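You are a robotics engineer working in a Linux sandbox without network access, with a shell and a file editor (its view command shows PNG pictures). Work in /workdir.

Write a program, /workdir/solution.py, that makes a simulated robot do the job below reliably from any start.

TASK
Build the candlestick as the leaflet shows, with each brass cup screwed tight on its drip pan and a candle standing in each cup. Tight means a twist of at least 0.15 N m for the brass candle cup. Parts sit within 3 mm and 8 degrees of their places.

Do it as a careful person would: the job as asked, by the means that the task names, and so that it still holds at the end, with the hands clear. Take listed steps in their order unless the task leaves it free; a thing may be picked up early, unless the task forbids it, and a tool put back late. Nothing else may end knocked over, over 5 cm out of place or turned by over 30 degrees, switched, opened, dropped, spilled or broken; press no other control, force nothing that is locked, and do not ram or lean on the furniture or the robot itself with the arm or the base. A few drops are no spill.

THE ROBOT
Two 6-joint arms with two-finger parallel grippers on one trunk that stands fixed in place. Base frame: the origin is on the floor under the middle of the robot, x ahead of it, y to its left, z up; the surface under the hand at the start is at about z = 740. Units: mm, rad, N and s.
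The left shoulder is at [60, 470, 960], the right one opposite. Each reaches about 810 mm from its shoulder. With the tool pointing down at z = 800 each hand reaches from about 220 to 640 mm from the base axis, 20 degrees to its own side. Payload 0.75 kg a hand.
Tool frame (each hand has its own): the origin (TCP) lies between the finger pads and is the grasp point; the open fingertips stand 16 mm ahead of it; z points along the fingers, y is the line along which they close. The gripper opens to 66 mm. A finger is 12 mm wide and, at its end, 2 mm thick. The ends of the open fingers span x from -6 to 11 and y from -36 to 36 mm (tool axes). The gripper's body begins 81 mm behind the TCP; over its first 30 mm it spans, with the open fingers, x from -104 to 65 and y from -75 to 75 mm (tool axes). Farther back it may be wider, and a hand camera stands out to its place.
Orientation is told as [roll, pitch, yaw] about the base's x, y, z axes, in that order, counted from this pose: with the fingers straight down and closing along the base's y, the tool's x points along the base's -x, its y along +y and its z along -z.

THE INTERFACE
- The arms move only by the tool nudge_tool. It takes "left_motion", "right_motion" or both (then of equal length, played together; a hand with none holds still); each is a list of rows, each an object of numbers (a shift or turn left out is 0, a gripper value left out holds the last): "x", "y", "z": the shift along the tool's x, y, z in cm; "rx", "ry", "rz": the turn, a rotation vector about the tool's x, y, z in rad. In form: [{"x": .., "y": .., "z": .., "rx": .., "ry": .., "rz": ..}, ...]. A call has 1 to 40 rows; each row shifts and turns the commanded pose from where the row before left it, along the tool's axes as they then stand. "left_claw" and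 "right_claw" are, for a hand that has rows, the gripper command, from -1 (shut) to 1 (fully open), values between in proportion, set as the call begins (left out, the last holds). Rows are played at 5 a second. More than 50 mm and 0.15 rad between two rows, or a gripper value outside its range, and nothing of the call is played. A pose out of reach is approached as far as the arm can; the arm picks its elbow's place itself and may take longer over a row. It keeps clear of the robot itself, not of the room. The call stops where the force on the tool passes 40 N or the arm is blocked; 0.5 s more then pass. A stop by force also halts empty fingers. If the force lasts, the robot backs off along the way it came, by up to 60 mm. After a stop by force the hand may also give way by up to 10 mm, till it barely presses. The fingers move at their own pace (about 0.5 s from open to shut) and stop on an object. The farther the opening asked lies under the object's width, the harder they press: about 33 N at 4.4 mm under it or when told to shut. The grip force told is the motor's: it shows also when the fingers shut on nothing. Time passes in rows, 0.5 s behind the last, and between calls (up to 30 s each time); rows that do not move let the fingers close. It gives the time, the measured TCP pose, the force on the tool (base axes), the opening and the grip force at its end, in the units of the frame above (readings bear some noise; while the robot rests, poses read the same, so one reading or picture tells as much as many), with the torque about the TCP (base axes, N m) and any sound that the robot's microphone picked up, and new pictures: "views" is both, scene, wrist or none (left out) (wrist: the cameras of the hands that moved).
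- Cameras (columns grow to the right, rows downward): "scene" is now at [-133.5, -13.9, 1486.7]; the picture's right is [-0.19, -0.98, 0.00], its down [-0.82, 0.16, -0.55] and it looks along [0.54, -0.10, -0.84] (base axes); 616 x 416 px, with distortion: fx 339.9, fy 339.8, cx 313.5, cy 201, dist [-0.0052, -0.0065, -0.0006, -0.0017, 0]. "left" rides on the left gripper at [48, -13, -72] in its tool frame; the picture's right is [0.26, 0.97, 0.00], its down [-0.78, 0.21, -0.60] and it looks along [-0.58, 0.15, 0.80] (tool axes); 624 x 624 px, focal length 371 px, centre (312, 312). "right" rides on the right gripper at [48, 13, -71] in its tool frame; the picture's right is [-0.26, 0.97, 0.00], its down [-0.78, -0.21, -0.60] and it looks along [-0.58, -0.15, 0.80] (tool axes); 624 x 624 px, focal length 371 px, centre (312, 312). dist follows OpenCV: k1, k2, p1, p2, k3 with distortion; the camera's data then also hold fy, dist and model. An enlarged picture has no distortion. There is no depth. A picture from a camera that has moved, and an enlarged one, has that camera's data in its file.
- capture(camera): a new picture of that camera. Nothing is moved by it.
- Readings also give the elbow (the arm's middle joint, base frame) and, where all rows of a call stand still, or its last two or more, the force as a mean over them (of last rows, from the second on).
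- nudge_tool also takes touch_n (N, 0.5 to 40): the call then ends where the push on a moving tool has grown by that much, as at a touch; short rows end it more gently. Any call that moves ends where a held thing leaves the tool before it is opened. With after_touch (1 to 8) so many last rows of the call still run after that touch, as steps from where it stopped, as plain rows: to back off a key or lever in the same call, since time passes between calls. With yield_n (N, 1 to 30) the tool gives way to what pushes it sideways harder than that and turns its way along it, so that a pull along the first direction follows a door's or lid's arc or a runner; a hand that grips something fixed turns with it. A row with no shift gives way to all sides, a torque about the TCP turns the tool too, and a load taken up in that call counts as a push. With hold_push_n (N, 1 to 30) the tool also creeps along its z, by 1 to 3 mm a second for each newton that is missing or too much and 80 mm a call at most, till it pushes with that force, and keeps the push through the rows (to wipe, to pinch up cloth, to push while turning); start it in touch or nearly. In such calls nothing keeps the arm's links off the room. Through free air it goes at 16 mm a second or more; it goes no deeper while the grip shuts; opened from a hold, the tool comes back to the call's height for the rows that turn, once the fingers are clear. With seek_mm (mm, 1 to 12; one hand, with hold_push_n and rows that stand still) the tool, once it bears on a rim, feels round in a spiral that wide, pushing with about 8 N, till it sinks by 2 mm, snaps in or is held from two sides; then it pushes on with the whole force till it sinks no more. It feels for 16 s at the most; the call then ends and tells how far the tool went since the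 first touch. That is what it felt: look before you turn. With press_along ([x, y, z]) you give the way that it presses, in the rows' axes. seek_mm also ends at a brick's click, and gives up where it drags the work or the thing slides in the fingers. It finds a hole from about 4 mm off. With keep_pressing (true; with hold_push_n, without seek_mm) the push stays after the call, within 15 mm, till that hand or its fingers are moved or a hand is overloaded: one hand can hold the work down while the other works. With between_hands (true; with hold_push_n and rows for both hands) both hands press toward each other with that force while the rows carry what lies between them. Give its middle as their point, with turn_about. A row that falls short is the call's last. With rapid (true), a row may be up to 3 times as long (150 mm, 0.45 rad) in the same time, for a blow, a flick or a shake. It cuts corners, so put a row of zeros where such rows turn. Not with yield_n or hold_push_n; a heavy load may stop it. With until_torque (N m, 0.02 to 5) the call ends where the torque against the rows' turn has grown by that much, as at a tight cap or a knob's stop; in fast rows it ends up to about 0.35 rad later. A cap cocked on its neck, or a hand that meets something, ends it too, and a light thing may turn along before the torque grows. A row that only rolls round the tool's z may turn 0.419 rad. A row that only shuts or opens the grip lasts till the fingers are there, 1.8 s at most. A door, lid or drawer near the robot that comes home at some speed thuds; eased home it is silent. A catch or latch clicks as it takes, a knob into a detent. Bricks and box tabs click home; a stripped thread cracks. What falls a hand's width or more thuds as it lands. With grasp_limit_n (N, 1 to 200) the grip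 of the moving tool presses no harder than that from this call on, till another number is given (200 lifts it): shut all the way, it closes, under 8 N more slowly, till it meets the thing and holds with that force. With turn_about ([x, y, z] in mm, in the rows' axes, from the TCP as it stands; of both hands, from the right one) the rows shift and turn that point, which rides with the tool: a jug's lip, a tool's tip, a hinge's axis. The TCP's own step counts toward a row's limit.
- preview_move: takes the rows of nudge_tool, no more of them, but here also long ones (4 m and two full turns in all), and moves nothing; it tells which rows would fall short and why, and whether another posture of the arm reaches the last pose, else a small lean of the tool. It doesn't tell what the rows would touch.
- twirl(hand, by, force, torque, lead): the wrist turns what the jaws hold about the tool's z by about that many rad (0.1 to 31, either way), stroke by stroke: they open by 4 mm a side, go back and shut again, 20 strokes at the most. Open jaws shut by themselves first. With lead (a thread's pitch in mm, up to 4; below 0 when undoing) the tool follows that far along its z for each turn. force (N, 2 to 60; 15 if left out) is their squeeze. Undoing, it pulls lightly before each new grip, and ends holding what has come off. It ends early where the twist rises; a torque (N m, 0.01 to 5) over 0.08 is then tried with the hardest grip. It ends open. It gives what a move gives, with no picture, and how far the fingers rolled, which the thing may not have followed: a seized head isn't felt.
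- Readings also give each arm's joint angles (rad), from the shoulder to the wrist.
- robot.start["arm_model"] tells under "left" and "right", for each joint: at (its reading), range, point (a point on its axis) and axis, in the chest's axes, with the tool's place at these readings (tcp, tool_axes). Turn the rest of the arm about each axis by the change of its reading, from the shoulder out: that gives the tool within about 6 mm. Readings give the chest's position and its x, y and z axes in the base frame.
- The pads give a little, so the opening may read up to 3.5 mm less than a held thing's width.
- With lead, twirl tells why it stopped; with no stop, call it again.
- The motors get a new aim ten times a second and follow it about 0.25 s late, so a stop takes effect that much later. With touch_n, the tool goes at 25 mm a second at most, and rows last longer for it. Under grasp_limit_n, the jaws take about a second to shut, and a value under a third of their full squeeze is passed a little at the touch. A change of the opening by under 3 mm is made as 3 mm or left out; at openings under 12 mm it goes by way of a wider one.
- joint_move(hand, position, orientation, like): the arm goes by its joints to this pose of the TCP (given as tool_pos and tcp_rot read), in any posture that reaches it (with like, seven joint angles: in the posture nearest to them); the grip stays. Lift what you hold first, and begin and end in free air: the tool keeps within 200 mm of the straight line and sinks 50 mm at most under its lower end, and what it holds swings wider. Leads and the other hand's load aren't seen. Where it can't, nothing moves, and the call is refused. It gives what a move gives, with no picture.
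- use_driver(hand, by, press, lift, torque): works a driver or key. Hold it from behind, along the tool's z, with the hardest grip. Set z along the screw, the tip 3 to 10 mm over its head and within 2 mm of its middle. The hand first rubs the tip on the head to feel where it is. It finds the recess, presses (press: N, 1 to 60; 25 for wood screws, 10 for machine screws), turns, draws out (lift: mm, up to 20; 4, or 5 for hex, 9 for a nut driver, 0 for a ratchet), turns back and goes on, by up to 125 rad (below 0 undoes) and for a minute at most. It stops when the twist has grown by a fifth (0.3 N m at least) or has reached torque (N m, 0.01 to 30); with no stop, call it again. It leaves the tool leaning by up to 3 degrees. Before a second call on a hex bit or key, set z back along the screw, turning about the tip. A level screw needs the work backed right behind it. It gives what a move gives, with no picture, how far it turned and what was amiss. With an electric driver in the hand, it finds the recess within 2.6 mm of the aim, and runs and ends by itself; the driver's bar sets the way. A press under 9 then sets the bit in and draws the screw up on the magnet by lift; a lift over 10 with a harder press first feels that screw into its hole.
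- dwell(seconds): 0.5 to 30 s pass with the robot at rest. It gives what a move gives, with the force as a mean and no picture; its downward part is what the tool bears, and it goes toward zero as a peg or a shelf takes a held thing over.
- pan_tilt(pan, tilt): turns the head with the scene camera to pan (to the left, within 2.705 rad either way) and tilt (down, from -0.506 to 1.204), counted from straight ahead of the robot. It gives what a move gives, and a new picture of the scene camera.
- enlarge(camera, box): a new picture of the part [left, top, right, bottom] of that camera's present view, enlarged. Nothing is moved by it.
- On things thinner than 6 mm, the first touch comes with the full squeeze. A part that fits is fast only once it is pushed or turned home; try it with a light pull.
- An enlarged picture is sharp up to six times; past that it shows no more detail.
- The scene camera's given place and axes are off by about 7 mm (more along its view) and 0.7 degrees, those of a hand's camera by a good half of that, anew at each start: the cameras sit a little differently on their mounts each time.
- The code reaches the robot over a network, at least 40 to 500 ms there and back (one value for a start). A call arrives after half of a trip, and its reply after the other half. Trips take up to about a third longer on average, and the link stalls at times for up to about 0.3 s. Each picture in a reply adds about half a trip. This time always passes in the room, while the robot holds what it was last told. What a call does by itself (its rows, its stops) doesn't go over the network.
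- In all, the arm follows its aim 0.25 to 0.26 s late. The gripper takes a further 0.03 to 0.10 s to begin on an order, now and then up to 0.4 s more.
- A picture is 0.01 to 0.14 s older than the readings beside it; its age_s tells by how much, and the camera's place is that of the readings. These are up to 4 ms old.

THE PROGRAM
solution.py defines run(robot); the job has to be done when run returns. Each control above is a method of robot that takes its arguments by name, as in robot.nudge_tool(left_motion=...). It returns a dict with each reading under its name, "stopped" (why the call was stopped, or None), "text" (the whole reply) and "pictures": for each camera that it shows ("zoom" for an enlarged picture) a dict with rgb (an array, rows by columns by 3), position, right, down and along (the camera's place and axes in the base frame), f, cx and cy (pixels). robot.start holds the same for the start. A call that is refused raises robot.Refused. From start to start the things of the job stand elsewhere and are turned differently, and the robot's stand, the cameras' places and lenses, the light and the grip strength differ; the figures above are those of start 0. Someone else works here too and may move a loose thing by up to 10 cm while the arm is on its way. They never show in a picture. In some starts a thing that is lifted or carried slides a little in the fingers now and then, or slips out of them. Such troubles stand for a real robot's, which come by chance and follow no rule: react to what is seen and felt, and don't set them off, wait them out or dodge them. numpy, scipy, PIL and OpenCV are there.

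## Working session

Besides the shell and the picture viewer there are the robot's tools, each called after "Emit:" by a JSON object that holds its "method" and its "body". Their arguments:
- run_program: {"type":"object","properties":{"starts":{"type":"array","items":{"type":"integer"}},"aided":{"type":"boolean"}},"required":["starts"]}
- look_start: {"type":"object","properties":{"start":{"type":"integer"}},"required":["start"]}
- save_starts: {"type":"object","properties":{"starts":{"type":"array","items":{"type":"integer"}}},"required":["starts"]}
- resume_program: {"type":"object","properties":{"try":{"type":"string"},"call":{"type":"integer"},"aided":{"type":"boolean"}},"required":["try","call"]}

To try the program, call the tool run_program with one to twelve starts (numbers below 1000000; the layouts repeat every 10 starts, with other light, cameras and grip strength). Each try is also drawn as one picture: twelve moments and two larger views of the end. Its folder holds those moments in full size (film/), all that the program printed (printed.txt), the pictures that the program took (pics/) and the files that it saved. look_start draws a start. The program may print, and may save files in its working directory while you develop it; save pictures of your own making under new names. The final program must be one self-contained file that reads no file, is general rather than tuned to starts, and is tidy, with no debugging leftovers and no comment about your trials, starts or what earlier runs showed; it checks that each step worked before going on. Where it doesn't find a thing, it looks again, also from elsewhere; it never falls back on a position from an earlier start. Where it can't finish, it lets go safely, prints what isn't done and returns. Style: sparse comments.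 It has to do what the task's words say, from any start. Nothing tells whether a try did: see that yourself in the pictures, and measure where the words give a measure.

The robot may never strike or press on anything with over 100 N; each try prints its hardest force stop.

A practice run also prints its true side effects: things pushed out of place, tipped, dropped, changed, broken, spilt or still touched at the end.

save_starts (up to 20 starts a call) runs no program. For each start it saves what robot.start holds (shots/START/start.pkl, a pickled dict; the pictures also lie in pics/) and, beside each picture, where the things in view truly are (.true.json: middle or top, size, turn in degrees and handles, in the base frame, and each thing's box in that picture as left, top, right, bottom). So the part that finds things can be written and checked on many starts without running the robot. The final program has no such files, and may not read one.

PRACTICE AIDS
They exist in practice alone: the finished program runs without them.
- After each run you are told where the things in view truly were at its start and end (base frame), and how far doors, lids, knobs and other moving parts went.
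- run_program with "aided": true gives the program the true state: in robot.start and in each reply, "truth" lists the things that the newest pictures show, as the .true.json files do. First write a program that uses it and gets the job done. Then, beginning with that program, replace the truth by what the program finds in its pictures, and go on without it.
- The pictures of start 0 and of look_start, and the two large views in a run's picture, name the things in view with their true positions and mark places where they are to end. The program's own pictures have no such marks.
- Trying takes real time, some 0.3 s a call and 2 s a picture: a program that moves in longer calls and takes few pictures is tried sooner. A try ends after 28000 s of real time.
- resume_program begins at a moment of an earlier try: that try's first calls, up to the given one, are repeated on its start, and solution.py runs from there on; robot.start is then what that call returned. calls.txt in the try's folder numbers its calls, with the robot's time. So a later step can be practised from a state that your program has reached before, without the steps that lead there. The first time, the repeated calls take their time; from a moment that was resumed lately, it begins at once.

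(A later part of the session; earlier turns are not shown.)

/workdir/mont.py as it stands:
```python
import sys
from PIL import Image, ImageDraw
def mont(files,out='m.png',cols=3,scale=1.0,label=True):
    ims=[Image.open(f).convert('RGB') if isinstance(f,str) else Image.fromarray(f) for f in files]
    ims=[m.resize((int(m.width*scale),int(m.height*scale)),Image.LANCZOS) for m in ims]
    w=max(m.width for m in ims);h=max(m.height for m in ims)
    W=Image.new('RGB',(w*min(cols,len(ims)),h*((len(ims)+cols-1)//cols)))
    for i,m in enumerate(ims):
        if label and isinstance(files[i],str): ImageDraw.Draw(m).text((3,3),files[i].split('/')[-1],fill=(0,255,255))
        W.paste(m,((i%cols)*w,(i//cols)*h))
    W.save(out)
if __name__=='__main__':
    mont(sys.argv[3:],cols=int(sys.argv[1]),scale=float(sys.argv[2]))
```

```bash
cd /workdir; cat dev/k_plan.py
```

```text
# ---------------------------------------------------------------- choosing the next move

class Move:
    """A part is taken with a grasp and set down at `goal`, or fitted into `slot`, turned by `goal`."""

    def __init__(self, cost, hand=None, part=None, grasp=None, goal=None, slot=None):
        self.cost, self.hand, self.part, self.grasp, self.goal, self.slot = cost, hand, part, grasp, goal, slot

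    def __bool__(self):
        return bool(np.isfinite(self.cost))

    def __lt__(self, other):
        return self.cost < other.cost


NO_MOVE = Move(np.inf)


def reach_of(hand, X):
    return np.linalg.norm(np.asarray(X)[..., :2] - SHOULDER[hand.name][:2], axis=-1)


def placed(T, X):
    """The points X for each of the frames T."""
    return T[:, None, :3, 3] + np.atleast_2d(X)[:, :3] @ T[:, :3, :3].transpose(0, 2, 1)


class Planner(Skills):
    def __init__(self, robot):
        super().__init__(robot)
        self.site, self.reserved, self.unrest = None, {}, 0.0
        self.random = np.random.default_rng(0)

    def loose(self, *kinds):
        return [p for kind in kinds or (LONG, SHORT, CANDLE, BALL, SPACER, PAN, CUP) for p in self.of_kind(kind) if p.known and not p.mounted]

    def pick_costs(self, hand, part, grasps, spheres=None):
        G, spheres = part.T @ grasps.G, self.beside(part) if spheres is None else spheres
        cost = rate(hand, G, grasps, spheres, hover_over(part.kind, G, part.T), lifting=False)
        slide = overload(hand, G, grasps) * np.isfinite(cost)
        if slide.any():
            way, free = slideway(hand, part, spheres)
            slid = frames(G[:, :3, 3] + np.minimum(slide, free)[:, None] * way, G[:, :3, :3])
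            cost = np.where(slide > 0, np.maximum(cost, rate(hand, slid, grasps, spheres, 30 * UP, wanted=slide > 0)) + 0.7 + slide / 50, cost)
        return cost + self.unrest * self.random.random(len(cost))

    # -- where the candlestick is to stand

    def planned_spheres(self, site, kind):
        """The candlestick as it will be by the time that the last part of this kind is fetched."""
        last = max(i for i, slot in enumerate(self.slots) if slot.kind is kind) + (kind.count > 1)
        return np.vstack([spheres_at(slot.kind, slot.planned(site)) for slot in self.slots[:last]])

    def track_gap(self, kind, T, site):
        """By how much parts at the frames T keep out of the way of the foot and of the growing candlestick."""
        X, margin = placed(T, kind.spheres), kind.spheres[:, 3] + (26 if kind is CANDLE else 12)
        built = self.planned_spheres(site, kind)
        way = built[built[:, 2] - built[:, 3] < TABLE + kind.height + 45][::2]
        if not self.slots[0].done:
            way = np.vstack([way, balls(np.linspace(self.foot.T[:3, 3], site[:3, 3], 12), 64)])
        return (flat_gaps(X, way).min(2) - margin).min(1)

    def way_gap(self, kind, T, site):
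        """The same, with room for the hand that fetches them."""
        built = self.planned_spheres(site, kind)
        grip = apply(resting(kind, UPRIGHT), UP * (kind.grip[0] + kind.grip[1]))[2]
        access = np.where(built[:, 2] + built[:, 3] > grip + 62, 78, 30 + kind.grip[2] / 2)
        return np.minimum(self.track_gap(kind, T, site), (flat_gaps(placed(T, kind.shape.middle)[:, 0], built) - access).min(1))

    def screwers(self, site):
        """For each cup's place, the hands that can stand upright over it."""
        able = {}
        for slot in self.slots:
            if slot.kind is CUP:
                X = apply(slot.planned(site), UP * (slot.entry + 30.5 + 24))
                G = [frame(X, rot_z(heading(X - SHOULDER[hand.name])) @ DOWNWARD) for hand in self.hands]
                able[slot] = [hand for hand, T in zip(self.hands, G) if hand.solve(T)[2] > (0.25 if self.slots[0].done else 0.38)]
        return able

    def sites(self):
        """Places and turns for the foot from which every stud is within a hand's reach, the likeliest first."""
        cups = np.array([p.middle for p in self.loose(CUP)]).reshape(-1, 3)
        nearer = [(reach_of(hand, cups) < reach_of(other, cups) + 40).sum() for hand, other in (self.hands, self.hands[::-1])]
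        rated = []
        for x, y, turn in grid(range(300, 406, 15), range(-125, 151, 25), np.radians(range(-90, 90, 15))):
            site = frame((x, y, TABLE), rot_z(heading(self.foot.T[:3, 0]) + turn))
            studs = np.array([slot.planned(site)[:3, 3] for slot in self.slots if slot.kind is CUP])
            able = list(self.screwers(site).values())
            if all(able) and studs[:, 0].min() > 240 and self.ground.carries(site[:3, 3], 72):
                strain = sum((np.maximum(reach_of(hand, studs) - 560, 0) ** 2).sum() for hand in self.hands) / 120 ** 2
                handed = sum(max(able.count([hand]) - n, 0) for hand, n in zip(self.hands, nearer))
                blocking = sum(self.way_gap(p.kind, p.T[None], site)[0] < 0 for p in self.loose() if p.kind is not CUP)
                if gap(self.planned_spheres(site, CANDLE), self.obstacles(self.foot, *self.loose())) > 15:
                    rated.append((strain + 1.2 * handed + blocking + (wrap(turn, np.pi / 2) / 0.6) ** 2, site))
        kept = []
        for _, site in sorted(rated, key=lambda r: r[0]):
            if all(norm((site - K)[:2, 3]) > 40 or abs(wrap(heading(site[:3, 0]) - heading(K[:3, 0]), np.pi)) > 0.5 for K in kept):
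                kept.append(site)
        return kept

    def choose_site(self):
        """Takes the site for which the whole job comes out cheapest on paper."""
        best, hits = (np.inf, None), 0
        for site in self.sites()[:24]:
            if hits < 5 and self.drags(site, self.obstacles(self.foot, *self.loose())):
                cost = self.rehearse(site, min(best[0] + 12, 400))
                best, hits = min(best, (cost, site), key=lambda b: b[0]), hits + np.isfinite(cost)
        if best[1] is None:
            raise Trouble("no place is found for the foot from which the job can be done")
        self.site, self.reserved = best[1], {}

    def rehearse(self, site, budget=400.0, standing=False):
        """The cost of the rest of the job, with the moves made only on paper."""
        saved = [(thing, dict(vars(thing))) for thing in self.parts + self.slots + [self]]
        self.site, self.reserved, total, moved = site, {}, 0.0, []
        self.slots[0].done |= standing
        try:
            while not all(slot.done for slot in self.slots):
                move = self.plan()
                total += move.cost + 3
                moved.append(move.part)
                if total + 3 * sum(not slot.done for slot in self.slots[1:]) > budget or moved.count(move.part) > 5:
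                    return np.inf
                part, slot = move.part, move.slot
                if part is self.foot:
                    part.local, slot.done = site, True
                elif slot:
                    part.parent, part.local, part.mounted = slot.carrier.part, slot.local, True
                    slot.part, slot.done = part, True
                else:
                    part.local = rested(part.kind, move.goal)
            return total
        finally:
            for thing, state in saved:
                vars(thing).update(state)

    def drag_way(self, site):
        start = self.foot.T
        goal = site @ frame(R=rot_z(np.pi / 2 * np.round(heading(site[:3, :3].T @ start[:3, 0]) / (np.pi / 2))))
        return np.array([blend(start, goal, s) for s in np.linspace(0, 1, 9)])

    def drags(self, site, spheres):
        """The ways of sliding the foot to the site, the best first."""
        grasps, way, moves = grasp_sets(FOOT, UPRIGHT)[0], self.drag_way(site), []
        for hand in self.hands:
            G = way[:, None] @ grasps.G
            q = hand.solve(G)
            spare = leeway(q).min(0)
            cost = np.where((spare > 0.02) & (np.abs(np.diff(q, axis=0)).max((0, 2)) < 0.45), 0.1 / (spare + 0.03), np.inf)
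            cost += (grasps.table[:, 2] / 60) ** 2 + self.unrest * self.random.random(len(cost))
            cost[(grasps.table[:, 2] < 90) & bool(self.slots[1].part)] = np.inf
            for step in (0, 8, 4, 2, 6):
                hover = hover_over(FOOT, G[step], way[step]) * (step in (0, 8))
                cost += 0.2 * rate(hand, G[step], grasps, spheres, hover, wanted=np.isfinite(cost))
            moves += [Move(cost[i], hand, self.foot, grasps[i], way, self.slots[0]) for i in np.flatnonzero(np.isfinite(cost))]
        return sorted(moves)

    # -- clearing the site, standing cups up, bringing parts nearer

    def hands_for(self, part):
        """The hands that may fit the part; a cup has to stand where its hand can take it upright."""
        if part.kind is not CUP:
            return self.hands
        able = [hands for slot, hands in self.screwers(self.site).items() if slot.part is None]
        cups = sorted(self.loose(CUP), key=lambda p: -p.middle[1])
        for hand, order in zip(self.hands, (cups, cups[::-1])):
            if order.index(part) < able.count([hand]):
                return [hand]
        return [hand for hand in self.hands if any(hand in hands for hands in able)] or self.hands

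    def lack(self, part, T, hands, reach):
        """What is still to be done about a part at the frames T before it can be fitted."""
        beyond = np.min([reach_of(hand, placed(T, part.kind.shape.middle)[:, 0]) for hand in hands], 0) - reach
        lack = np.maximum(3.0 * (self.way_gap(part.kind, T, self.site) < 0), np.where(beyond > 0, 3.5 + beyond / 100, 0))
        return np.where(T[:, 2, 2] < -0.7, 12.0, np.where(T[:, 2, 2] < 0.7, 8.0, lack))

    def spots(self, part, rest):
        """Free places on the table, and how crowded each is."""
        kind, spheres = part.kind, self.obstacles(part)
        kept_free = [S for p, (T, S) in self.reserved.items() if p is not part and norm(p.T - T) < 15]
        X = grid(np.arange(235, 680, 18), np.arange(-430, 440, 18), [TABLE])
        X = X[self.ground.carries(X, 34) & (cKDTree(spheres[:, :2]).query(X[:, :2])[0] > 38)
              & (np.min([reach_of(h, X) for h in self.hands], 0) > 230) & (np.linalg.norm((X - part.middle)[:, :2], axis=1) > 25 * (rest == rest_of(part.T) == UPRIGHT))]
        yaws = np.arange(0, np.pi, np.pi / 8) if kind.symmetry == 2 else np.arange(0, 2 * np.pi, np.pi / 4) if rest == LYING else [0]
        poses = np.array([resting(kind, rest, yaw=yaw) for yaw in yaws])
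        X = X[::2 if len(yaws) > 1 else 1, None] * (1, 1, 0)
        T = frames(X + poses[:, :3, 3], poses[:, :3, :3]).reshape(-1, 4, 4)
        S = kind.spheres[::3] if len(kind.spheres) > 12 else kind.spheres
        points, tall = placed(T, S), spheres[:, 2] + spheres[:, 3] > TABLE + 50
        gaps = np.min([cKDTree(spheres[m, :2]).query(points[..., :2])[0] - extra for m, extra in ((~tall, 10), (tall, 18))], 0) - S[:, 3]
        ok = (gaps.min(1) > (14 if kind.symmetry == 2 else 22)) & self.ground.carries(points, 14).all(1)
        for room_needed in kept_free:
            ok &= (flat_gaps(points, room_needed).min(2) - S[:, 3]).min(1) > 0
        return T[ok], 2.5 * np.exp(-gaps.min(1)[ok] / 30) + 0.6 * ~self.ground.carries(T[ok, :3, 3], 65)

    def relay(self, part, hands, reach, sets, forced=False):
        """The best move that leaves the part better placed on the table."""
        kind, rest_now, best = part.kind, rest_of(part.T), NO_MOVE
        picks = [(hand, grasps, self.pick_costs(hand, part, grasps)) for grasps in grasp_sets(kind, rest_now)[sets] for hand in self.hands]
        picks = [pick for pick in picks if np.isfinite(pick[2]).any()]
        spheres, now = self.obstacles(part), max(self.lack(part, part.T[None], hands, reach)[0], 7.0 * forced)
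        for rest in {UPRIGHT: [UPRIGHT], LYING: [UPRIGHT, LYING], UPSIDE_DOWN: [LYING] * bool(kind.side)}[rest_now]:
            if best or not picks:
                break
            T, crowding = self.spots(part, rest)
            lack = self.lack(part, T, hands, reach)
            worth = np.where((lack < now - 0.4) | (rest == LYING), lack + crowding, np.inf) + np.linalg.norm(T[:, :3, 3] - part.T[:3, 3], axis=1) / 500
            worth += np.maximum(np.min([reach_of(hand, T[:, :3, 3]) for hand in hands], 0) - 520, 0) / 100
            if rest == LYING:
                worth += 3 * (self.track_gap(kind, T, self.site) < 0)
            for hand, grasps, first in picks:
                families = grasps.families(2 * (kind.symmetry == 2))
                wanted = np.isin(families, families[first < first.min() + 1.5 + 3 * (len(families) < 700)])
                tried, hits = np.zeros((0, 4, 4)), 0
                for k in np.argsort(np.where(reach_of(hand, T[:, :3, 3]) < 730, worth, np.inf)):
                    if worth[k] + first.min() >= best.cost or hits > 5 or len(tried) > 90:
                        break
                    if (np.abs(tried - T[k]) * (60, 60, 60, 1)).max((1, 2), initial=0).min(initial=99) < 30:
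                        continue
                    tried = np.concatenate([tried, T[k:k + 1]])
                    G = T[k] @ grasps.G
                    cost, i, j = best_pair(first, rate(hand, G, grasps, spheres, hover_over(kind, G, T[k]), wanted=wanted), families)
                    if rest == LYING and np.isfinite(cost):
                        cost += self.erecting_cost(kind, T[k], spheres, hands)
                    if np.isfinite(cost):
                        best, hits = min(best, Move(cost + worth[k], hand, part, grasps[i], G[j] @ inv(grasps.G[i]))), hits + 1
        return best

    def erecting_cost(self, kind, T, spheres, hands):
        """How well a part that lies at T can be taken for standing it up."""
        grasps = grasp_sets(kind, LYING)[0]
        steep = np.abs(grasps.table[:, 1]) < 60
        return min(rate(h, T @ grasps.G, grasps, spheres, 45 * UP, wanted=steep).min() + 2 * (h not in hands) for h in self.hands)

    def shift(self, part, sets=slice(None)):
        return self.relay(part, self.hands_for(part), 570 if part.kind is CUP else 2000, sets, forced=True)

    def unblock(self, part, tries):
        """Moves a loose part that is in the way of one of the tries: (cost, hand, tool frames, opening)."""
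        near, rated = [p for p in self.loose() if p is not part], []
        for cost, hand, G, opening in tries:
            blockers = [p for p in near if room(hand, hand.solve(G), opening, p.spheres).min() < 4]
            rated.append((cost + 3 * len(blockers), blockers, G))
        tried = set()
        for _, blockers, G in sorted(rated, key=lambda r: r[0]):
            self.reserved[part] = part.T, balls(placed(G, [(0, 0, 0), (0, 0, -90), (-70, 0, -120), (0, 0, -170)]).reshape(-1, 3), 85)
            for blocker in blockers if not tried.intersection(blockers) else ():
                move = self.shift(blocker, slice(1)) or self.shift(blocker, slice(1, None))
                if move:
                    return move
                tried.add(blocker)
        self.reserved.pop(part, None)
        return NO_MOVE

    def free(self, part):
        """Moves a neighbour that keeps the hands from the part."""
        tries, fixed = [], self.obstacles(*self.loose())
        for extra, grasps in enumerate(grasp_sets(part.kind, rest_of(part.T))):
            for hand in self.hands:
                cost = self.pick_costs(hand, part, grasps, fixed)
                for i in np.argsort(cost)[:min(12, np.isfinite(cost).sum())]:
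                    G = part.T @ grasps.G[i]
                    slide = overload(hand, G, grasps) * unit((SHOULDER[hand.name] - part.middle) * (1, 1, 0))
                    way = np.array([G, shifted(G, hover_over(part.kind, G, part.T)), shifted(G, 1.2 * slide)])
                    tries.append((cost[i] + 2 * extra, hand, way, grasps.opening))
        return self.unblock(part, tries)

    def improve(self, wants, forced=False):
        """A move for the first of the wants (part, hands, reach) that can be met, by the plainest means."""
        for sets in (slice(1), slice(1, None), None):
            for part, hands, reach in wants:
                move = self.relay(part, hands, reach, sets, forced) if sets else self.free(part)
                if move:
                    return move
        return NO_MOVE

    def tidy(self):
        """A move towards a clear site with all cups upright, and then the foot's own move."""
        wants = [(p, self.hands_for(p), 570 if p.kind is CUP else 2000) for p in self.loose()]
        wants = [want for want in wants if self.lack(want[0], want[0].T[None], *want[1:])[0] > 0]
        move = self.improve(sorted(wants, key=lambda w: (w[0].kind is CUP) * (1000 * rest_of(w[0].T) + w[0].middle[0])))
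        if move or any(self.track_gap(p.kind, p.T[None], self.site)[0] < -5 for p, _, _ in wants):
            return move
        return min(self.drags(self.site, self.obstacles(self.foot)), default=NO_MOVE) or self.unblock(self.foot, [
            (m.cost, m.hand, m.goal[::2] @ m.grasp.G, m.grasp.opening) for m in self.drags(self.site, self.obstacles(self.foot, *self.loose()))[:12]])

    # -- building

    def place_costs(self, hand, slot, grasps, spheres, between):
        lift = {BALL: 36, LONG: 8}.get(slot.kind, 0)
        return rate(hand, slot.T @ frame(UP * lift) @ grasps.G, grasps, spheres, UP * (slot.entry + 24 - lift), between,
                    np.abs(grasps.table[:, 1]) < (1 if slot.kind is CUP else 46))

    def suited(self, slot):
        """The loose parts for a place; where either hand will do, cups that one hand needs elsewhere are kept back."""
        parts = self.loose(slot.kind)
        either = slot.kind is CUP and len(self.screwers(self.site)[slot]) > 1
        return [p for p in parts if not either or len(self.hands_for(p)) > 1] or parts

    def fitting(self, slots):
        """A move that fills one of these places, or that helps towards it."""
        kind, best, least, able = slots[0].kind, NO_MOVE, np.inf, []
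        grasps, suited = grasp_sets(kind, UPRIGHT)[0], {slot: self.suited(slot) for slot in slots}
        parts = [p for p in self.loose(kind) if any(p in some for some in suited.values())]
        picks = [(hand, p, self.pick_costs(hand, p, grasps)) for p in parts if rest_of(p.T) == UPRIGHT for hand in self.hands_for(p)]
        for slot in slots:
            costs = {hand: self.place_costs(hand, slot, grasps, *self.around(slot.T)) for hand in self.hands}
            costs = {hand: cost for hand, cost in costs.items() if np.isfinite(cost).any()}
            able += list(costs)
            for hand, part, first in (pick for pick in picks if pick[0] in costs and pick[1] in suited[slot]):
                cost, i, j = best_pair(first, costs[hand], grasps.families(kind.symmetry))
                order = slot.T[2, 3] / 12 - reach_of(hand, slot.T[:3, 3]) / 40 + 10 * len(costs) * (kind is CUP) + 0.3 * (hand.name in self.parked)
                if cost + order < least:
                    on_axis = frame(hand.flange.local[:3, 3] * (1, 1, 0) * (kind is CUP))
                    best = Move(cost, hand, part, grasps[i]._replace(G=grasps.G[i] @ on_axis), (grasps.G[j] @ inv(grasps.G[i]))[:3, :3], slot)
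                    least = cost + order
        if best:
            return best
        wants = [(p, [hand for hand in self.hands_for(p) if hand in able], 540) for p in parts]
        wants = [want for want in wants if want[1]]
        return self.improve(wants) or self.improve(wants, forced=True) or self.clear_slot(slots, grasps)

    def clear_slot(self, slots, grasps):
        """Moves a loose part that keeps the hands from the candlestick."""
        tries = []
        for slot in slots:
            for hand in self.hands:
                cost = self.place_costs(hand, slot, grasps, *self.around(slot.T, *self.loose()))
                tries += [(cost[i], hand, slot.T @ grasps.G[i:i + 1], grasps.opening) for i in np.argsort(cost)[:min(8, np.isfinite(cost).sum())]]
        return self.unblock(self.foot, tries)

    def plan(self):
        for part in self.loose():
            if part.perched:
                return self.shift(part) or self.free(part)
        open_slots = [slot for slot in self.slots if not slot.done]
        like = [slot for slot in open_slots if slot.kind is open_slots[0].kind]
        if like[0].kind is FOOT:
            return self.tidy()
        return self.fitting([slot for slot in like if slot is not self.top_cup] or like)
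```

```bash
cd /workdir; cat dev/g_hand.py dev/f_belief.py
```

```text
# ---------------------------------------------------------------- moving a hand

class Trouble(Exception):
    """A step did not go as planned."""


SLACK = variances(0.3, 0.3, 0.3, 0.0012, 0.0012, 0.0012)


class Hand:
    """Plays joint paths as rows, with the joints' friction fed forward."""

    def __init__(self, robot, belief, name):
        self.robot, self.name, self.held, self.strength = robot, name, None, STRENGTH
        self.linkage = Linkage(belief, name)
        self.flange = Node(belief, self.linkage, frame((2.7, 0, 0)), variances(1.5, 1.5, 1.5, 0.005, 0.005, 0.005))
        self.tool = Node(belief, self.flange, np.eye(4), SLACK)
        self.command = read_pose(robot.start, name)
        mount = inv(self.command @ self.flange.local) @ View.of(robot.start["pictures"][name]).T
        self.camera = Node(belief, self.tool, mount, variances(5, 5, 7, 0.006, 0.006, 0.006))
        self.side, self.trim, self.opening, self.short = np.zeros(6), np.zeros(6), 66.0, False
        self.read(robot.start)

    def read(self, reply):
        self.reply, self.width = reply, reply[self.name + "_gripper_width"]
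        q = backward(self.name, read_pose(reply, self.name))
        self.tool.forget(np.exp(-norm(q - self.q) / 0.6), SLACK)
        self.linkage.q = q

    @property
    def q(self):
        return self.linkage.q

    @property
    def T(self):
        return self.tool.T

    def pose(self, q):
        return self.linkage.pose(q) @ self.flange.local @ self.tool.local

    def solve(self, T):
        return self.linkage.solve(T @ inv(self.flange.local @ self.tool.local))

    def posture(self, T, near=None):
        """Joint angles for the tool frame; at the joints' limits the tool leans rather than miss its place."""
        q = self.solve(T)
        low, high = LOWEST - STRETCH, HIGHEST + STRETCH
        if ((low < q) & (q < high)).all() and (near is None or np.abs(q - near).max() < 0.5):
            return q
        near = np.clip(q, LOWEST, HIGHEST) if near is None else near
        miss = lambda u: np.r_[untwist(inv(T) @ self.pose(u)) * (1, 1, 1, 60, 60, 60), 6 * (u - near)]
        return least_squares(miss, near, bounds=(np.minimum(low, near - 1e-6), np.maximum(high, near + 1e-6))).x

    def lead(self, q, side):
        """How far the command has to lead each joint while it goes up (side 1) or down (side 0)."""
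        reach = UPPER * np.cos(q[1]) + FORE * np.cos(q[1] + q[2])
        leads = np.array([[-2.3, -3 - 0.085 * reach, -13.5, -2.5, -4, -3], [2.3, 1.5, 1.5, 2.5, 1, 3]]) / 1000
        return leads[0] + side * (leads[1] - leads[0]) + self.trim

    def timed(self, path, pace):
        """The joint path cut into rows, eased at both ends."""
        path = np.vstack([self.q] + list(path))
        dense = np.vstack([np.linspace(a, b, int(np.abs(b - a).max() / 0.05) + 2) for a, b in zip(path, path[1:])])
        T = forward(self.name, dense)
        turn = np.linalg.norm(np.diff(T[:, :3, :3], axis=0), axis=(1, 2)) / np.sqrt(2)
        effort = np.maximum(np.linalg.norm(np.diff(T[:, :3, 3], axis=0), axis=1) / 42, turn / 0.135)
        effort = np.maximum(effort, np.abs(np.diff(dense, axis=0)).max(1) / 0.17) / pace
        if self.held:
            reserve = np.maximum(self.strength + 0.04 - strain(dense[1:], self.held.kind.mass), 0.03)
            effort = np.maximum(effort, -2 * np.diff(dense[:, 1]) / reserve)
        total = np.r_[0, np.cumsum(effort + 1e-9)]
        steps = np.ones(int(total[-1] + 0.8) + 1)
        steps[0] *= 0.6
        steps[-1] *= 0.3
        at = np.cumsum(steps) * total[-1] / steps.sum()
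        return np.stack([np.interp(at, total, dense[:, j]) for j in range(6)], 1)

    def rows_to(self, T):
        move = untwist(inv(self.command) @ T)
        count, rows, start = int(max(norm(move[:3]) / 49, norm(move[3:]) / 0.148)) + 1, [], self.command
        for k in range(1, count + 1):
            following = blend(start, T, k / count)
            d = untwist(inv(self.command) @ following) * [0.1, 0.1, 0.1, 1, 1, 1]
            rows.append(dict(zip(("x", "y", "z", "rx", "ry", "rz"), map(float, d))))
            self.command = following
        return rows

    def play(self, rows, opening=None, look=False, **options):
        self.opening = self.opening if opening is None else float(np.clip(opening, 0, 66))
        for first in range(0, len(rows), 40):
            views = {"views": "wrist"} if look and first + 40 >= len(rows) else {}
            self.read(self.robot.nudge_tool(**{self.name + "_motion": rows[first:first + 40],
                                               self.name + "_claw": self.opening / 33 - 1}, **views, **options))
            stopped, self.short = self.reply["stopped"], "out of reach" in self.reply["text"]
            if stopped:
                self.command = read_pose(self.reply, self.name)
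                return stopped
            if self.short:
                return self.anchor()

    def anchor(self):
        """After rows that fell short the commanded pose is not known; a move by the joints sets it anew."""
        for q in (self.q + self.lead(self.q, self.side), self.q):
            self.command = forward(self.name, q)
            angles = Rotation.from_matrix(self.command[:3, :3] @ DOWNWARD).as_euler("xyz")
            with suppress(self.robot.Refused):
                self.read(self.robot.joint_move(hand=self.name, position=self.command[:3, 3].tolist(), orientation=angles.tolist(),
                                                like=self.reply[self.name + "_joint angles"]))
                return self.reply["stopped"]

    def follow(self, path, pace=1.0, opening=None, look=False, free=True):
        """Goes through the joint path; in free air, what is missed at its end trims the leads."""
        u, last, moved, rows = backward(self.name, self.command), self.q, np.zeros(6, bool), []
        for q in self.timed(path, pace):
            going = np.abs(q - last) > 4e-4
            self.side, last = np.where(going, q > last, self.side), np.where(going, q, last)
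            moved |= going
            rows += self.rows_to(forward(self.name, np.where(moved, q + self.lead(q, self.side), u)))
        stopped = self.play(rows + [{"z": 0.0}] * (2 if look else 1), opening, look)
        if stopped:
            raise Trouble("the %s hand was stopped: %s" % (self.name, stopped))
        if self.short:
            if norm((self.pose(q) - self.T)[:3, 3]) > 12:
                raise Trouble("the %s hand fell short of its goal" % self.name)
            return
        if look and np.abs(q - self.q).max() > 0.04:
            self.play([{"z": 0.0}] * 2, look=True)
        if free:
            self.trim = np.clip(self.trim + moved * np.clip(q - self.q, -0.03, 0.03), -0.06, 0.06)

    def line(self, q, B):
        """Joint path of a straight move of the tool, from the posture q."""
        A, path = self.pose(q), [q]
        count = int(max(norm(B[:3, 3] - A[:3, 3]) / 12, norm(rot_log(A[:3, :3].T @ B[:3, :3])) / 0.08)) + 1
        for k in range(1, count + 1):
            path.append(self.posture(blend(A, B, k / count), path[-1]))
        return np.array(path[1:])

    def go(self, T, pace=0.5, **options):
        path = self.line(self.q, T)
        if norm((self.pose(path[-1]) - T)[:3, 3]) > 15:
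            raise Trouble("a move is beyond the %s hand's reach" % self.name)
        self.follow(path, pace, **options)

    def grip(self, opening, look=False):
        self.play([{"z": 0.0}] * 3, opening, look)
        return self.width

    def ease(self):
        """Takes back the part of the command that presses on something."""
        self.play(self.rows_to(forward(self.name, self.q + self.lead(self.q, self.side))) + [{"z": 0.0}])

    def step(self, dq, look=False):
        """A short move of the joints, on top of the present command; a shoulder that is to rest is held amid its friction."""
        side = np.where(np.abs(dq) > 3e-4, dq > 0, np.r_[self.side[0], 0.5, self.side[2:]])
        u = backward(self.name, self.command) + dq + self.lead(self.q, side) - self.lead(self.q, self.side)
        if side[1] > self.side[1]:
            u[1] = min(u[1], self.q[1] + dq[1] + 0.008)
        self.side = side
        start, end = self.command, forward(self.name, u)
        rows = self.rows_to(blend(start, end, 0.6)) + self.rows_to(end)
        if self.play(rows + [{"z": 0.0}], look=look):
            raise Trouble("the %s hand was stopped: %s" % (self.name, self.reply["stopped"]))

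    def descent(self, point, down, sideways):
        """The joint step that lowers a point of the tool and shifts it; the big joints are not reversed for a little."""
        dq = self.posture(shifted(self.T, -down * UP), self.q) - self.q
        J = ((self.pose(self.q + 1e-5 * np.eye(6)) - self.T) @ np.r_[point, 1])[:, :3].T / 1e-5
        weights = np.array([0.2, 0, 0, 1, 1, 0])
        for j in (1, 2):
            if (dq[j] > 0) != self.side[j] and abs(J[2, j] * dq[j]) < 0.45 * down:
                dq[3 - j] += np.clip(dq[j] * J[2, j] / J[2, 3 - j], -0.005, 0.005)
                dq[j] = 0
                break
        miss, J = sideways[:2] - J[:2] @ dq, J[:2] * weights
        return dq + np.clip(J.T @ np.linalg.solve(J @ J.T + 100 * np.eye(2), miss) * weights, -0.02, 0.02)

    def sink(self, point, target, stride=3.5, within=None, give=8.0):
        """Lowers a point of the tool to the target in short steps, steering if `within` is given; false if it is held up."""
        lag = 0.0
        for _ in range(int(1.3 * (apply(self.T, point) - target)[2] / stride) + 5):
            miss = target - apply(self.T, point)
            if miss[2] > -0.8 and (within is None or norm(miss[:2]) < within):
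                break
            down = -miss[2] / np.ceil((-miss[2] - 0.79) / stride) if miss[2] <= -0.8 else 0.0
            self.step(self.descent(point, down, miss * (0.8 if within else 0)))
            lag = max(0.0, 0.85 * lag + down + (apply(self.T, point) - target)[2] + miss[2])
            if lag > give:
                return False
        return True

    def roll(self, angle, pace=1.0, rest=0, **options):
        """Turns the last joint alone."""
        count = int(abs(angle) / (0.41 * pace)) + 1
        self.command = self.command @ frame(R=rot_z(angle))
        self.side[5] = angle > 0
        self.play([{"rz": float(angle / count)}] * count + [{"z": 0.0}] * rest, **options)

    def felt_twist(self):
        return -float(np.dot(self.reply[self.name + "_wrist_torque"], read_pose(self.reply, self.name)[:3, 2]))

# ---------------------------------------------------------------- one Kalman filter over hands, cameras and parts

def adjoint(T):
    A = np.kron(np.eye(2), T[:3, :3])
    A[:3, 3:] = np.cross(T[:3, 3], T[:3, :3].T).T
    return A


def variances(*sigmas):
    return np.diag(np.square(sigmas))


class Belief:
    def __init__(self):
        self.P, self.nodes = np.zeros((0, 0)), []

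    def add(self, node, size):
        self.nodes.append(node)
        self.P = np.pad(self.P, (0, size))
        return slice(len(self.P) - size, len(self.P))

    def between(self, viewer, node):
        """Frame of the node in the viewer's, its Jacobian and its covariance."""
        T = inv(viewer.T) @ node.T
        A = node.jacobian() - adjoint(inv(T)) @ viewer.jacobian()
        return T, A, A @ self.P @ A.T

    def fuse(self, viewer, node, fit, noise, gate=np.inf):
        T, A, S = self.between(viewer, node)
        gain = np.linalg.inv(np.eye(6) + fit.H @ (S + noise))
        pull = gain @ (fit.H @ untwist(inv(T) @ fit.T) + fit.v)
        if pull @ (S + noise) @ pull > gate:
            return False
        PA = self.P @ A.T
        for n in self.nodes:
            n.correct(PA[n.at] @ pull)
        self.P -= PA @ gain @ fit.H @ PA.T
        self.P = (self.P + self.P.T) / 2
        return True


class Node:
    """A frame told in its parent's, or in the base frame."""

    def __init__(self, belief, parent, local, cov):
        self.belief, self.at = belief, belief.add(self, 6)
        self.put(parent, local, cov)

    def put(self, parent, local, cov):
        self.parent, self.local = parent, local
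        self.belief.P[self.at] = self.belief.P[:, self.at] = 0
        self.loosen(cov)

    def loosen(self, cov):
        self.belief.P[self.at, self.at] += cov

    def forget(self, keep, cov):
        """Lets an error that wanders with the posture decay towards zero."""
        self.local = twist(keep * untwist(self.local))
        self.belief.P[self.at] *= keep
        self.belief.P[:, self.at] *= keep
        self.loosen((1 - keep ** 2) * cov)

    def correct(self, d):
        self.local = self.local @ twist(d)

    @property
    def T(self):
        return self.local if self.parent is None else self.parent.T @ self.local

    def jacobian(self):
        J = np.zeros((6, len(self.belief.P))) if self.parent is None else adjoint(inv(self.local)) @ self.parent.jacobian()
        J[:, self.at] += np.eye(6)
        return J


class Linkage:
    """An arm whose joints' zeros and whose shoulder lie a little off."""

    def __init__(self, belief, hand):
        self.belief, self.hand, self.at = belief, hand, belief.add(self, 9)
        self.q, self.bias = np.zeros(6), np.zeros(9)
        belief.P[self.at, self.at] = variances(0.02, 0.006, 0.008, 0.05, 0.03, 0.05, 4, 4, 3)

    def correct(self, d):
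        self.bias = self.bias + d

    def pose(self, q):
        T = forward(self.hand, q + self.bias[:6])
        T[..., :3, 3] += self.bias[6:]
        return T

    def solve(self, T):
        return backward(self.hand, frames(T[..., :3, 3] - self.bias[6:], T[..., :3, :3])) - self.bias[:6]

    @property
    def T(self):
        return self.pose(self.q)

    def jacobian(self):
        J, T = np.zeros((6, len(self.belief.P))), self.T
        D = inv(T) @ self.pose(self.q + 1e-6 * np.eye(6))
        J[:, self.at] = np.c_[np.c_[D[:, :3, 3], D[:, 2, 1], D[:, 0, 2], D[:, 1, 0]].T / 1e-6, np.r_[T[:3, :3].T, np.zeros((3, 3))]]
        return J


class Part(Node):
    """A part: on the table (no parent), in a hand, or on the candlestick."""

    def __init__(self, belief, kind):
        super().__init__(belief, None, np.eye(4), np.zeros((6, 6)))
        self.kind, self.known, self.mounted = kind, False, False
        self.turn_known = self.vague = False

    def lay(self, T, shift, turn):
        self.put(None, T, in_own_axes(T, (shift, shift, 0.15, 0.003, 0.003, turn if self.kind.symmetry or rest_of(T) == LYING else 0.003)))
        self.known, self.mounted = True, False

    def turn(self, angle):
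        A, P = np.kron(np.eye(2), rot_z(angle)), self.belief.P
        self.local = self.local @ frame(R=rot_z(angle))
        P[self.at] = A.T @ P[self.at]
        P[:, self.at] = P[:, self.at] @ A

    @property
    def spheres(self):
        return spheres_at(self.kind, self.T)

    @property
    def perched(self):
        """Whether a loose part is caught on the candlestick."""
        return self.middle[2] > TABLE + self.kind.height / 2 + 18

    @property
    def middle(self):
        return apply(self.T, self.kind.shape.middle)


def model_noise(view, shape, T):
    """What a fit may be off by, because the shape is known only so well."""
    sight = T[:3, :3].T @ apply(T, shape.middle)
    error = shape.roughness + 0.3 * norm(sight) / view.f
    depth = np.r_[sight * error / shape.radius, 0, 0, 0]
    return variances(*[error] * 3, *[1.5 * error / shape.radius] * 3) + np.outer(depth, depth)
```

```bash
cd /workdir; ls runs | tail -30; awk -F'[][ ]' '$2>=395 && $2<=450' runs/037_start55/log.txt | cut -c1-260 | head -90
```

```text
031_start27
031_start28
031_start29
032_start29
033_start29
034_start29
035_start30
035_start31
035_start32
035_start33
035_start34
035_start35
035_start36
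035_start37
035_start38
035_start39
036_start43
036_start46
037_start33
037_start43
037_start50
037_start51
037_start52
037_start53
037_start54
037_start55
037_start56
037_start57
037_start58
037_start59
[396 790]   offset [-0.5 -0.  23.6]
[396 790]   look l pan0.84/190 d[ 0.  -0.   0.2] r[ 0.  -0.   0.2] e[ 0.4 -1.6  1.3] lon0.00!/0 d[ 0.2 -0.2 -0.4] r[-0. -0. -0.] e[ 0.2 -1.8  0.9]y0 sho0.98 foo0.88 can0.98 can0.00! spa1.00 cup0.83! bal0.00!
[396 790]   offset [-0.8 -0.1 24.2]
[400 796]   sink True -0.5,0.6,9.3 -0.7,0.4,6.9 -0.5,0.3,2.7 0.0,-0.3,1.2 -0.2,-0.4,-1.2 Fz 2.8
[402 798]   sink True -0.2,-0.3,6.8 -0.8,0.7,2.3 -0.4,0.2,-0.3 Fz 1.3
[402 798]   offset [-0.4 -0.2  6.5]
[406 804]   sink True -0.4,0.3,8.5 -0.0,-0.4,5.8 -0.1,-0.4,2.5 0.1,-1.2,0.8 -0.0,-1.2,0.3 Fz 4.0
[407 804]   look l pan0.83/182 d[ 0.  -0.   0.1] r[ 0.  -0.   0.2] e[ 1.  -1.4  1.4]t1 lon0.73! sho0.00! foo0.86 can0.94 can0.00! spa0.90 cup0.91
[407 804]   offset [ 1.1 -0.3 -1.7]
[407 804]   offset [ 1.1 -0.3 -1.7]
[408 805]   grip 65 -> 65.3 0.1
[409 807]   look l pan0.63/161 d[-0.6 -0.7 -0.4] r[-0.2 -0.4 -0.3] e[-0.  -0.6  0.5] lon0.89! sho0.94 foo0.92 can0.98 can0.00! spa0.98 bal0.00!
[410 808]   seated (array([-0.1, -0. , -0.1]), array([ 0.1, -0.6, -0. ]))
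[410 808] STEP cpu 58 wall 1709 rss 192
[410 808] PICK left pan rest 0 [305.4 237.1 745.4] open 66 tilt 0 q [-0.7 -1.   2.  -0.1  0.6 -1.4]
[411 813]   look l pan0.81/222 d[-0.2 -0.1  0.1] r[-0.  0. -0.] e[ 0.4 -1.9  0.4] can1.00 pan0.74 cup0.82 can1.00 pan0.87 cup0.95
[414 817]   sink True 0.4,0.0,8.9 0.1,-0.5,4.9 -0.4,-0.3,-0.5 Fz 3.1
[415 818]   grip 0 -> 49.6 33.1
[416 820] FIT pan [247.8  99.1 816.6]
[417 823]   look l pan0.93/216 d[-0.4  0.1  0.7] r[-0.  -0.1 -0.6] e[ 0.4 -1.4  0.6] lon0.93/65 d[ 0.3 -0.1  0.1] r[0.2 0.  0.1] e[-0.1 -1.9  0.9]y0 sho0.90 foo0.86 spa0.00! bal0.00! pan0.74 can0.00! cup1.00
[419 826]   offset [ 0.3 -1.1 25. ]
[419 826]   look l pan0.96/227 d[-0.1 -0.   0.2] r[ 0.   0.  -0.3] e[-0.2 -2.1  1.6] lon0.00!/0 d[ 0.1 -0.  -0. ] r[0. 0. 0.] e[-0.  -1.9  0.9]y0 sho0.92 foo0.83 spa0.00! bal0.00! pan0.00! cup1.00! can0.00!
[419 826]   offset [ 0.1 -1.2 25.2]
[424 833]   sink True -0.9,-0.8,10.4 0.3,0.2,6.4 0.5,-0.3,3.6 0.1,0.7,0.1 -0.5,0.4,-0.5 -0.0,0.1,-0.5 Fz -1.0
[427 837]   sink True -0.0,0.1,7.5 1.3,-0.8,6.0 1.0,-0.4,4.1 -0.5,-1.1,-0.0 Fz 5.0
[427 837]   offset [ 0.7 -1.   6.8]
[432 844]   sink False -0.5,-1.2,8.8 -0.5,-1.2,7.7 -0.5,-1.6,6.3 -0.2,-1.8,5.6 0.0,-2.4,3.4 0.7,-3.0,2.3 Fz 19.2
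[433 844]   look l pan0.94/215 d[-0.2  0.   0.2] r[ 0.3  1.2 -0.3] e[-0.7 -1.9  0.7]t2 lon0.06! sho0.79 foo0.95 spa0.00! bal0.00! pan0.00! can0.00!
[433 844]   offset [ 2.4 -0.6  0.3]
[433 844]   offset [ 2.4 -0.6  0.3]
[434 845]   grip 65 -> 64.6 0.1
[435 847]   look l pan0.10!/26 d[-0.  -0.1 -0. ] r[ 0.  -0.   0.1] lon0.87! sho0.88 foo0.90 spa0.00! bal0.00! pan0.00! cup0.00!
[436 848] Trying again: the pan does not sit in its place.
[436 848] STEP cpu 59 wall 1802 rss 192
[436 848] RECOVER left None
[437 849] INSPECT pan [247.4  98.3 817. ]
[437 849] PEER [247.4  98.3 822.4] (0.0,)
[438 852]   look l pan0.17!/19 d[0.3 0.1 0. ] r[ 0. -0. -0.] lon0.00! sho0.95 foo0.93 spa0.91 bal0.00! cup0.94 pan0.93
[438 852] PEER [247.5  98.3 822.4] (0.9,)
[439 855]   look l pan0.27!/36 d[ 0.2 -0.3  0.1] r[-0. -0. -0.] sho0.98 lon0.00! foo0.88 spa1.00! bal0.00! pan0.00! can0.96
[439 855] PEER [247.5  98.3 822.4] (-0.9,)
[440 859]   look l pan0.11!/13 d[-1.7 -0.8  0. ] r[0.2 0.1 0.9] sho0.91 lon0.89! foo0.93 spa0.96 bal0.00! pan0.87 can0.00!
[440 859] Trying again: the pan is not on the candlestick.
[440 859] STEP cpu 59 wall 1822 rss 192
[440 859] RECOVER left None
[447 864]   adopt: unknown []
[447 864] PICK left pan rest 0 [394.6 240.  745.5] open 66 tilt 0 q [-0.6 -0.8  1.7 -0.   0.7  1.1]
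[448 873]   look l pan0.84/235 d[-0.1 -0.1  0.2] r[-0.  0. -0.] e[-0.4 -1.   0.5] lon0.90 foo0.95 pan0.82 bal0.98 can1.00 rac0.00!
```

```bash
cd /workdir; cat dev/z_dev.py
```

```text
# ================= DEV =================
import sys, os, time, pickle, traceback, builtins
sys.path.insert(0,'/workdir')
import devlib, resource
T0=time.time()
devlib.G=globals()
np.set_printoptions(suppress=True,linewidth=200,precision=1)
LOG=open('log.txt','w',buffering=1)
def print(*a): builtins.print(f'[{ROBOT.n} {ROBOT.t:.0f}]',*a,file=LOG)
class Proxy:
    def __init__(s,r): s.r=r; s.start=r.start; s.Refused=r.Refused; s.n=RESUME[1] if RESUME else 0; s.t=r.start.get('time_s',0); s.truth=r.start.get('truth',[])
    def __getattr__(s,name):
        f=getattr(s.r,name)
        def call(**k):
            r=f(**k); s.n+=1; s.t=r.get('time_s',s.t)
            if r.get('truth'): s.truth=r['truth']
            usual=('_mean force','_tool_pos','_tcp_rot','_ft_force','_wrist_torque','_gripper_width','_grip_force','_joint angles','_elbow','chest ','head pan','time_s','stops so far','joints allow a turn','picture','torque grew')
            extra=[l for l in r['text'].split('\n') if l and not any(u in l.split(':')[0] or u in('picture','torque grew') and u in l for u in usual)]
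            if extra and name not in('enlarge','capture','pan_tilt'): print('  TEXT',name,' | '.join(extra)[:500])
            return r
        return call
def truth_of(p):
    key={'foot':'candlestick foot','candle':'beeswax','cup':'cup','long arm':'long','short arm':'short'}.get(p.kind.name,p.kind.name)
    ts=[t for t in ROBOT.truth if key in t['name']]
    if not ts: return None
    t=min(ts,key=lambda t:norm(np.array(t['centre'])-p.middle))
    return t if norm(np.array(t['centre'])-p.middle)<45 else None
def overlay(job,hand,name):
    v=job.view; img=(255*(v.rgb/255.)**0.7).astype(np.uint8)
    for p,f in job.fits.items():
        line=Outline(v,[(p.kind.shape,f.T)]+overlapping(v,p.kind.shape,f.T,job.bodies(hand.camera,p)),1,5)
        for q in line.uv: cv2.circle(img,(int(q[0]*16),int(q[1]*16)),14,(0,255,0) if f.believed else (255,0,0),-1,cv2.LINE_AA,4)
    cv2.putText(img,name,(4,16),0,.6,(255,255,0),2); cv2.imwrite(f'o{name}.jpg',img[...,::-1])
def wrap_method(cls,name,after=None,before=None):
    f=getattr(cls,name)
    def g(self,*a,**k):
        if before: before(self,*a,**k)
        r=f(self,*a,**k)
        if after: after(self,r,*a,**k)
        return r
    setattr(cls,name,g)
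def before_look(job,hand,*sought):
    job.prior={p:inv(hand.T)@p.T for p in sought}
    pic=hand.reply.get('pictures',{}).get(hand.name)
    if KEEP and pic is not None:
        h,g=job.__dict__.pop('view',None),job.ground; job.ground=None; job.fits=None; w=job.wide; job.wide=None
        other=[(o,o.reply) for o in job.hands if o is not hand]
        for o,r in other: o.reply={k:v for k,v in r.items() if k!='pictures'}
        devlib.save((job,hand,sought),f'k{ROBOT.n}.pkl'); job.ground=g; job.wide=w
def after_look(job,r,hand,*sought):
    out=[]
    for p,f in job.fits.items():
        s=f"{p.kind.name[:3]}{f.share:.2f}{'' if f.believed else '!'}"
        if p in sought:
            d=untwist(inv(job.prior[p])@inv(hand.T)@p.T); R=p.T[:3,:3]; s+=f"/{f.count} d{R@d[:3]} r{np.degrees(R@d[3:])}"
            t=truth_of(p)
            if t and TRUTH: s+=f" e{p.middle-t['centre']}"+(f"y{np.degrees(wrap(heading(p.T[:3,0])-np.radians(t['yaw']),2*np.pi/p.kind.symmetry)):.0f}" if p.kind.symmetry else '')+(f"t{t['tilt']}" if t['tilt'] not in(0,90) else '')
        out.append(s)
    print('  look',hand.name[0],' '.join(out)); overlay(job,hand,str(ROBOT.n))
wrap_method(Eyes,'look',after_look,before_look)
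MOVES=open('moves.txt','w',buffering=1)
def before_follow(h,*a,**k): h.q0=h.q.copy(); h.side0=h.side.copy()
def after_follow(h,r,path,pace=1,opening=None,look=False,free=True):
    if free: builtins.print(HANDS.index(h.name),KINDS.index(h.held.kind) if h.held else -1,pace,*h.side0,*h.side,*np.r_[h.q0,h.q,backward(h.name,h.command),path[-1]].round(5),file=MOVES)
    if VERBOSE:
        d=untwist(inv(h.pose(np.array(path[-1])))@h.T); print('    mv',h.name[0],h.T[:3,3],'miss',h.T[:3,:3]@d[:3],'F',np.array(h.reply[h.name+'_ft_force']),'w',h.width,'' if free else 'contact')
wrap_method(Hand,'follow',after_follow,before_follow)
wrap_method(Hand,'grip',lambda h,r,*a,**k:print('  grip',a[0],'->',r,h.reply[h.name+'_grip_force']))
def before_sink(h,point,target,*a,**k): h.dbg=[target-apply(h.T,point)]; h.dbgp=(point,target)
STEPF=open('steps.txt','w',buffering=1)
def before_step(h,dq,**k): h.q0=h.q.copy(); h.side0=h.side.copy(); h.u0=backward(h.name,h.command)
def after_step(h,r,dq,**k):
    builtins.print(ROBOT.n,HANDS.index(h.name),KINDS.index(h.held.kind) if h.held else -1,*h.side0,*h.side,*np.r_[h.q0,h.q,h.u0,backward(h.name,h.command),dq].round(5),file=STEPF)
    if getattr(h,'dbgp',None): h.dbg.append(h.dbgp[1]-apply(h.T,h.dbgp[0]))
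def after_sink(h,r,*a,**k): print('  sink',r,' '.join('%.1f,%.1f,%.1f'%tuple(-m) for m in h.dbg),'Fz',h.reply[h.name+'_ft_force'][2]); h.dbgp=None
wrap_method(Hand,'sink',after_sink,before_sink); wrap_method(Hand,'step',after_step,before_step)
wrap_method(Skills,'pick',None,lambda j,h,p,g:print('PICK',h.name,p.kind.name,'rest',rest_of(p.T),p.middle,'open',g.opening,'tilt',round(np.degrees(np.arccos(np.clip(-(p.T@g.G)[2,2],-1,1)))),'q',h.solve(p.T@g.G)))
wrap_method(Hand,'roll',lambda h,r,a,*x,**k:print('  roll',round(a,2),'->',h.q[5].round(2),'M',round(h.felt_twist(),2),(h.reply['stopped'] or '')[:12]))
wrap_method(Skills,'screw_on',None,lambda j,h,s,sp:print('SCREW',s.T[:3,3]))
wrap_method(Skills,'set_down',None,lambda j,h,g:print('DOWN',g[:3,3],'rest',rest_of(g)))
wrap_method(Skills,'fit_on',None,lambda j,h,s,sp:print('FIT',s.kind.name,s.T[:3,3]))
wrap_method(Slot,'offset',lambda s,r,p:print('  offset',r))
wrap_method(Hand,'anchor',lambda h,r:print('  ANCHOR',r))
wrap_method(Skills,'settle',lambda j,r,h,s:print('  seated',(lambda e:(e[:3],np.degrees(e[3:])))(untwist(inv(s.local)@s.part.local))))
wrap_method(Job,'inspect',None,lambda j,s:print('INSPECT',s.kind.name,s.T[:3,3]))
wrap_method(Job,'recover',None,lambda j,h:print('RECOVER',h.name,h.held and h.held.kind.name))
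wrap_method(Job,'peer',None,lambda j,X,*a,**k:print('PEER',X,a))
wrap_method(Planner,'rehearse',lambda j,r,site,*a,**k:print('  rehearse',site[:2,3],round(np.degrees(heading(site[:3,0]))),round(r,0),f'cpu {time.process_time():.0f}'))
wrap_method(Eyes,'check_fingers',lambda j,r,h,v:print('  fingers',r,inv(h.camera.local)[:3,3]))
wrap_method(Job,'choose_site',lambda j,r:print('SITE',j.site[:2,3],round(np.degrees(heading(j.site[:3,0])))))
wrap_method(Job,'calibrate',lambda j,r,h:print('  bias',1000*h.linkage.bias[:6],h.linkage.bias[6:],'flange',h.flange.local[:3,3]))
wrap_method(Eyes,'adopt',lambda j,r,*a,**k:print('  adopt: unknown',[p.kind.name for p in j.parts if not p.known]))
def after_overview(job,v): cv2.imwrite(f's{ROBOT.n}.jpg',v.rgb[...,::-1]); pickle.dump((v.rgb,v.f,v.c,v.T),open(f's{ROBOT.n}.pkl','wb'))
wrap_method(Eyes,'overview',after_overview)
def true_yaws():
    t={x['name']:x for x in ROBOT.truth}; f=t.get('candlestick foot')
    if not f: return 'no foot'
    pans=[np.array(x['centre'])-f['centre'] for x in ROBOT.truth if 'pan' in x['name']]
    ends=lambda z:[p for p in pans if abs(p[2]-z)<4]
    fine=['%.1f'%wrap(np.degrees(heading(e[0]-e[1]))-f['yaw'],90) if len(e)==2 else '-' for e in (ends(2),ends(50))]
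    return f"foot {f['yaw']} {f['centre'][:2]} "+' '.join(n[:5]+'%.0f'%wrap(t[n]['yaw']-f['yaw'],90) for n in ('iron ball','long candle arm','brass spacer','short candle arm') if n in t)+' pans '+' '.join(fine)
wrap_method(Skills,'look_at_arm',lambda j,r,h,c:print('  ARM skews %.1f %.1f foot %.1f'%tuple(np.degrees([j.slots[2].skew(),j.slots[4].skew(),heading(j.foot.T[:3,0])])),j.foot.T[:2,3],'TRUE',true_yaws()))
wrap_method(Skills,'push',None,lambda j,h,c,s,**k:print('PUSH',h.name,c.carrier.kind.name,round(np.degrees(s),1)))
wrap_method(Skills,'square_arms',None,lambda j:print('SQUARE gaps',j.sweep_gap(1),j.sweep_gap(-1)))
class Enough(BaseException): pass
def checkpoint(job):
    job.view=job.fits=None
    for h in job.hands: h.reply={k:v for k,v in h.reply.items() if k!='pictures'}
    job.wide._layers=None; devlib.save(job,f'c{ROBOT.n}.pkl'); print('STEP',f'cpu {time.process_time():.0f} wall {time.time()-T0:.0f} rss {resource.getrusage(0).ru_maxrss//1024}')
    job.steps=getattr(job,'steps',0)+1
    if job.steps>STEPS: raise Enough()
wrap_method(Job,'step',None,checkpoint)
def run(robot):
    global ROBOT
    ROBOT=Proxy(robot); job=None
    try:
        try:
            if RESUME:
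                job=devlib.load(f'/workdir/runs/{RESUME[0]}/c{RESUME[1]}.pkl'); job.steps=0
                for h in job.hands: h.__dict__.setdefault('short',False)
                for k,v in dict(top_cup=job.slots[-6],squarings=0,square=False).items(): job.__dict__.setdefault(k,v)
            else:
                job=Job(ROBOT); job.begin()
            main(job)
        except Trouble as e: print('Stopping:',e)
        job.finish()
    except Enough: pass
    except BaseException:
        print(traceback.format_exc()[-1200:])
    builtins.print('calls',ROBOT.n,'cpu',round(time.process_time()),'undone',sum(not s.done for s in job.slots))
def main(job): job.work()
```

```bash
cd /workdir; python3 mont.py 3 0.8 runs/037_start55/o419.jpg runs/037_start55/o433.jpg runs/037_start55/o435.jpg runs/037_start55/o438.jpg runs/037_start55/o439.jpg runs/037_start55/o440.jpg
```

```text
(no output)
```

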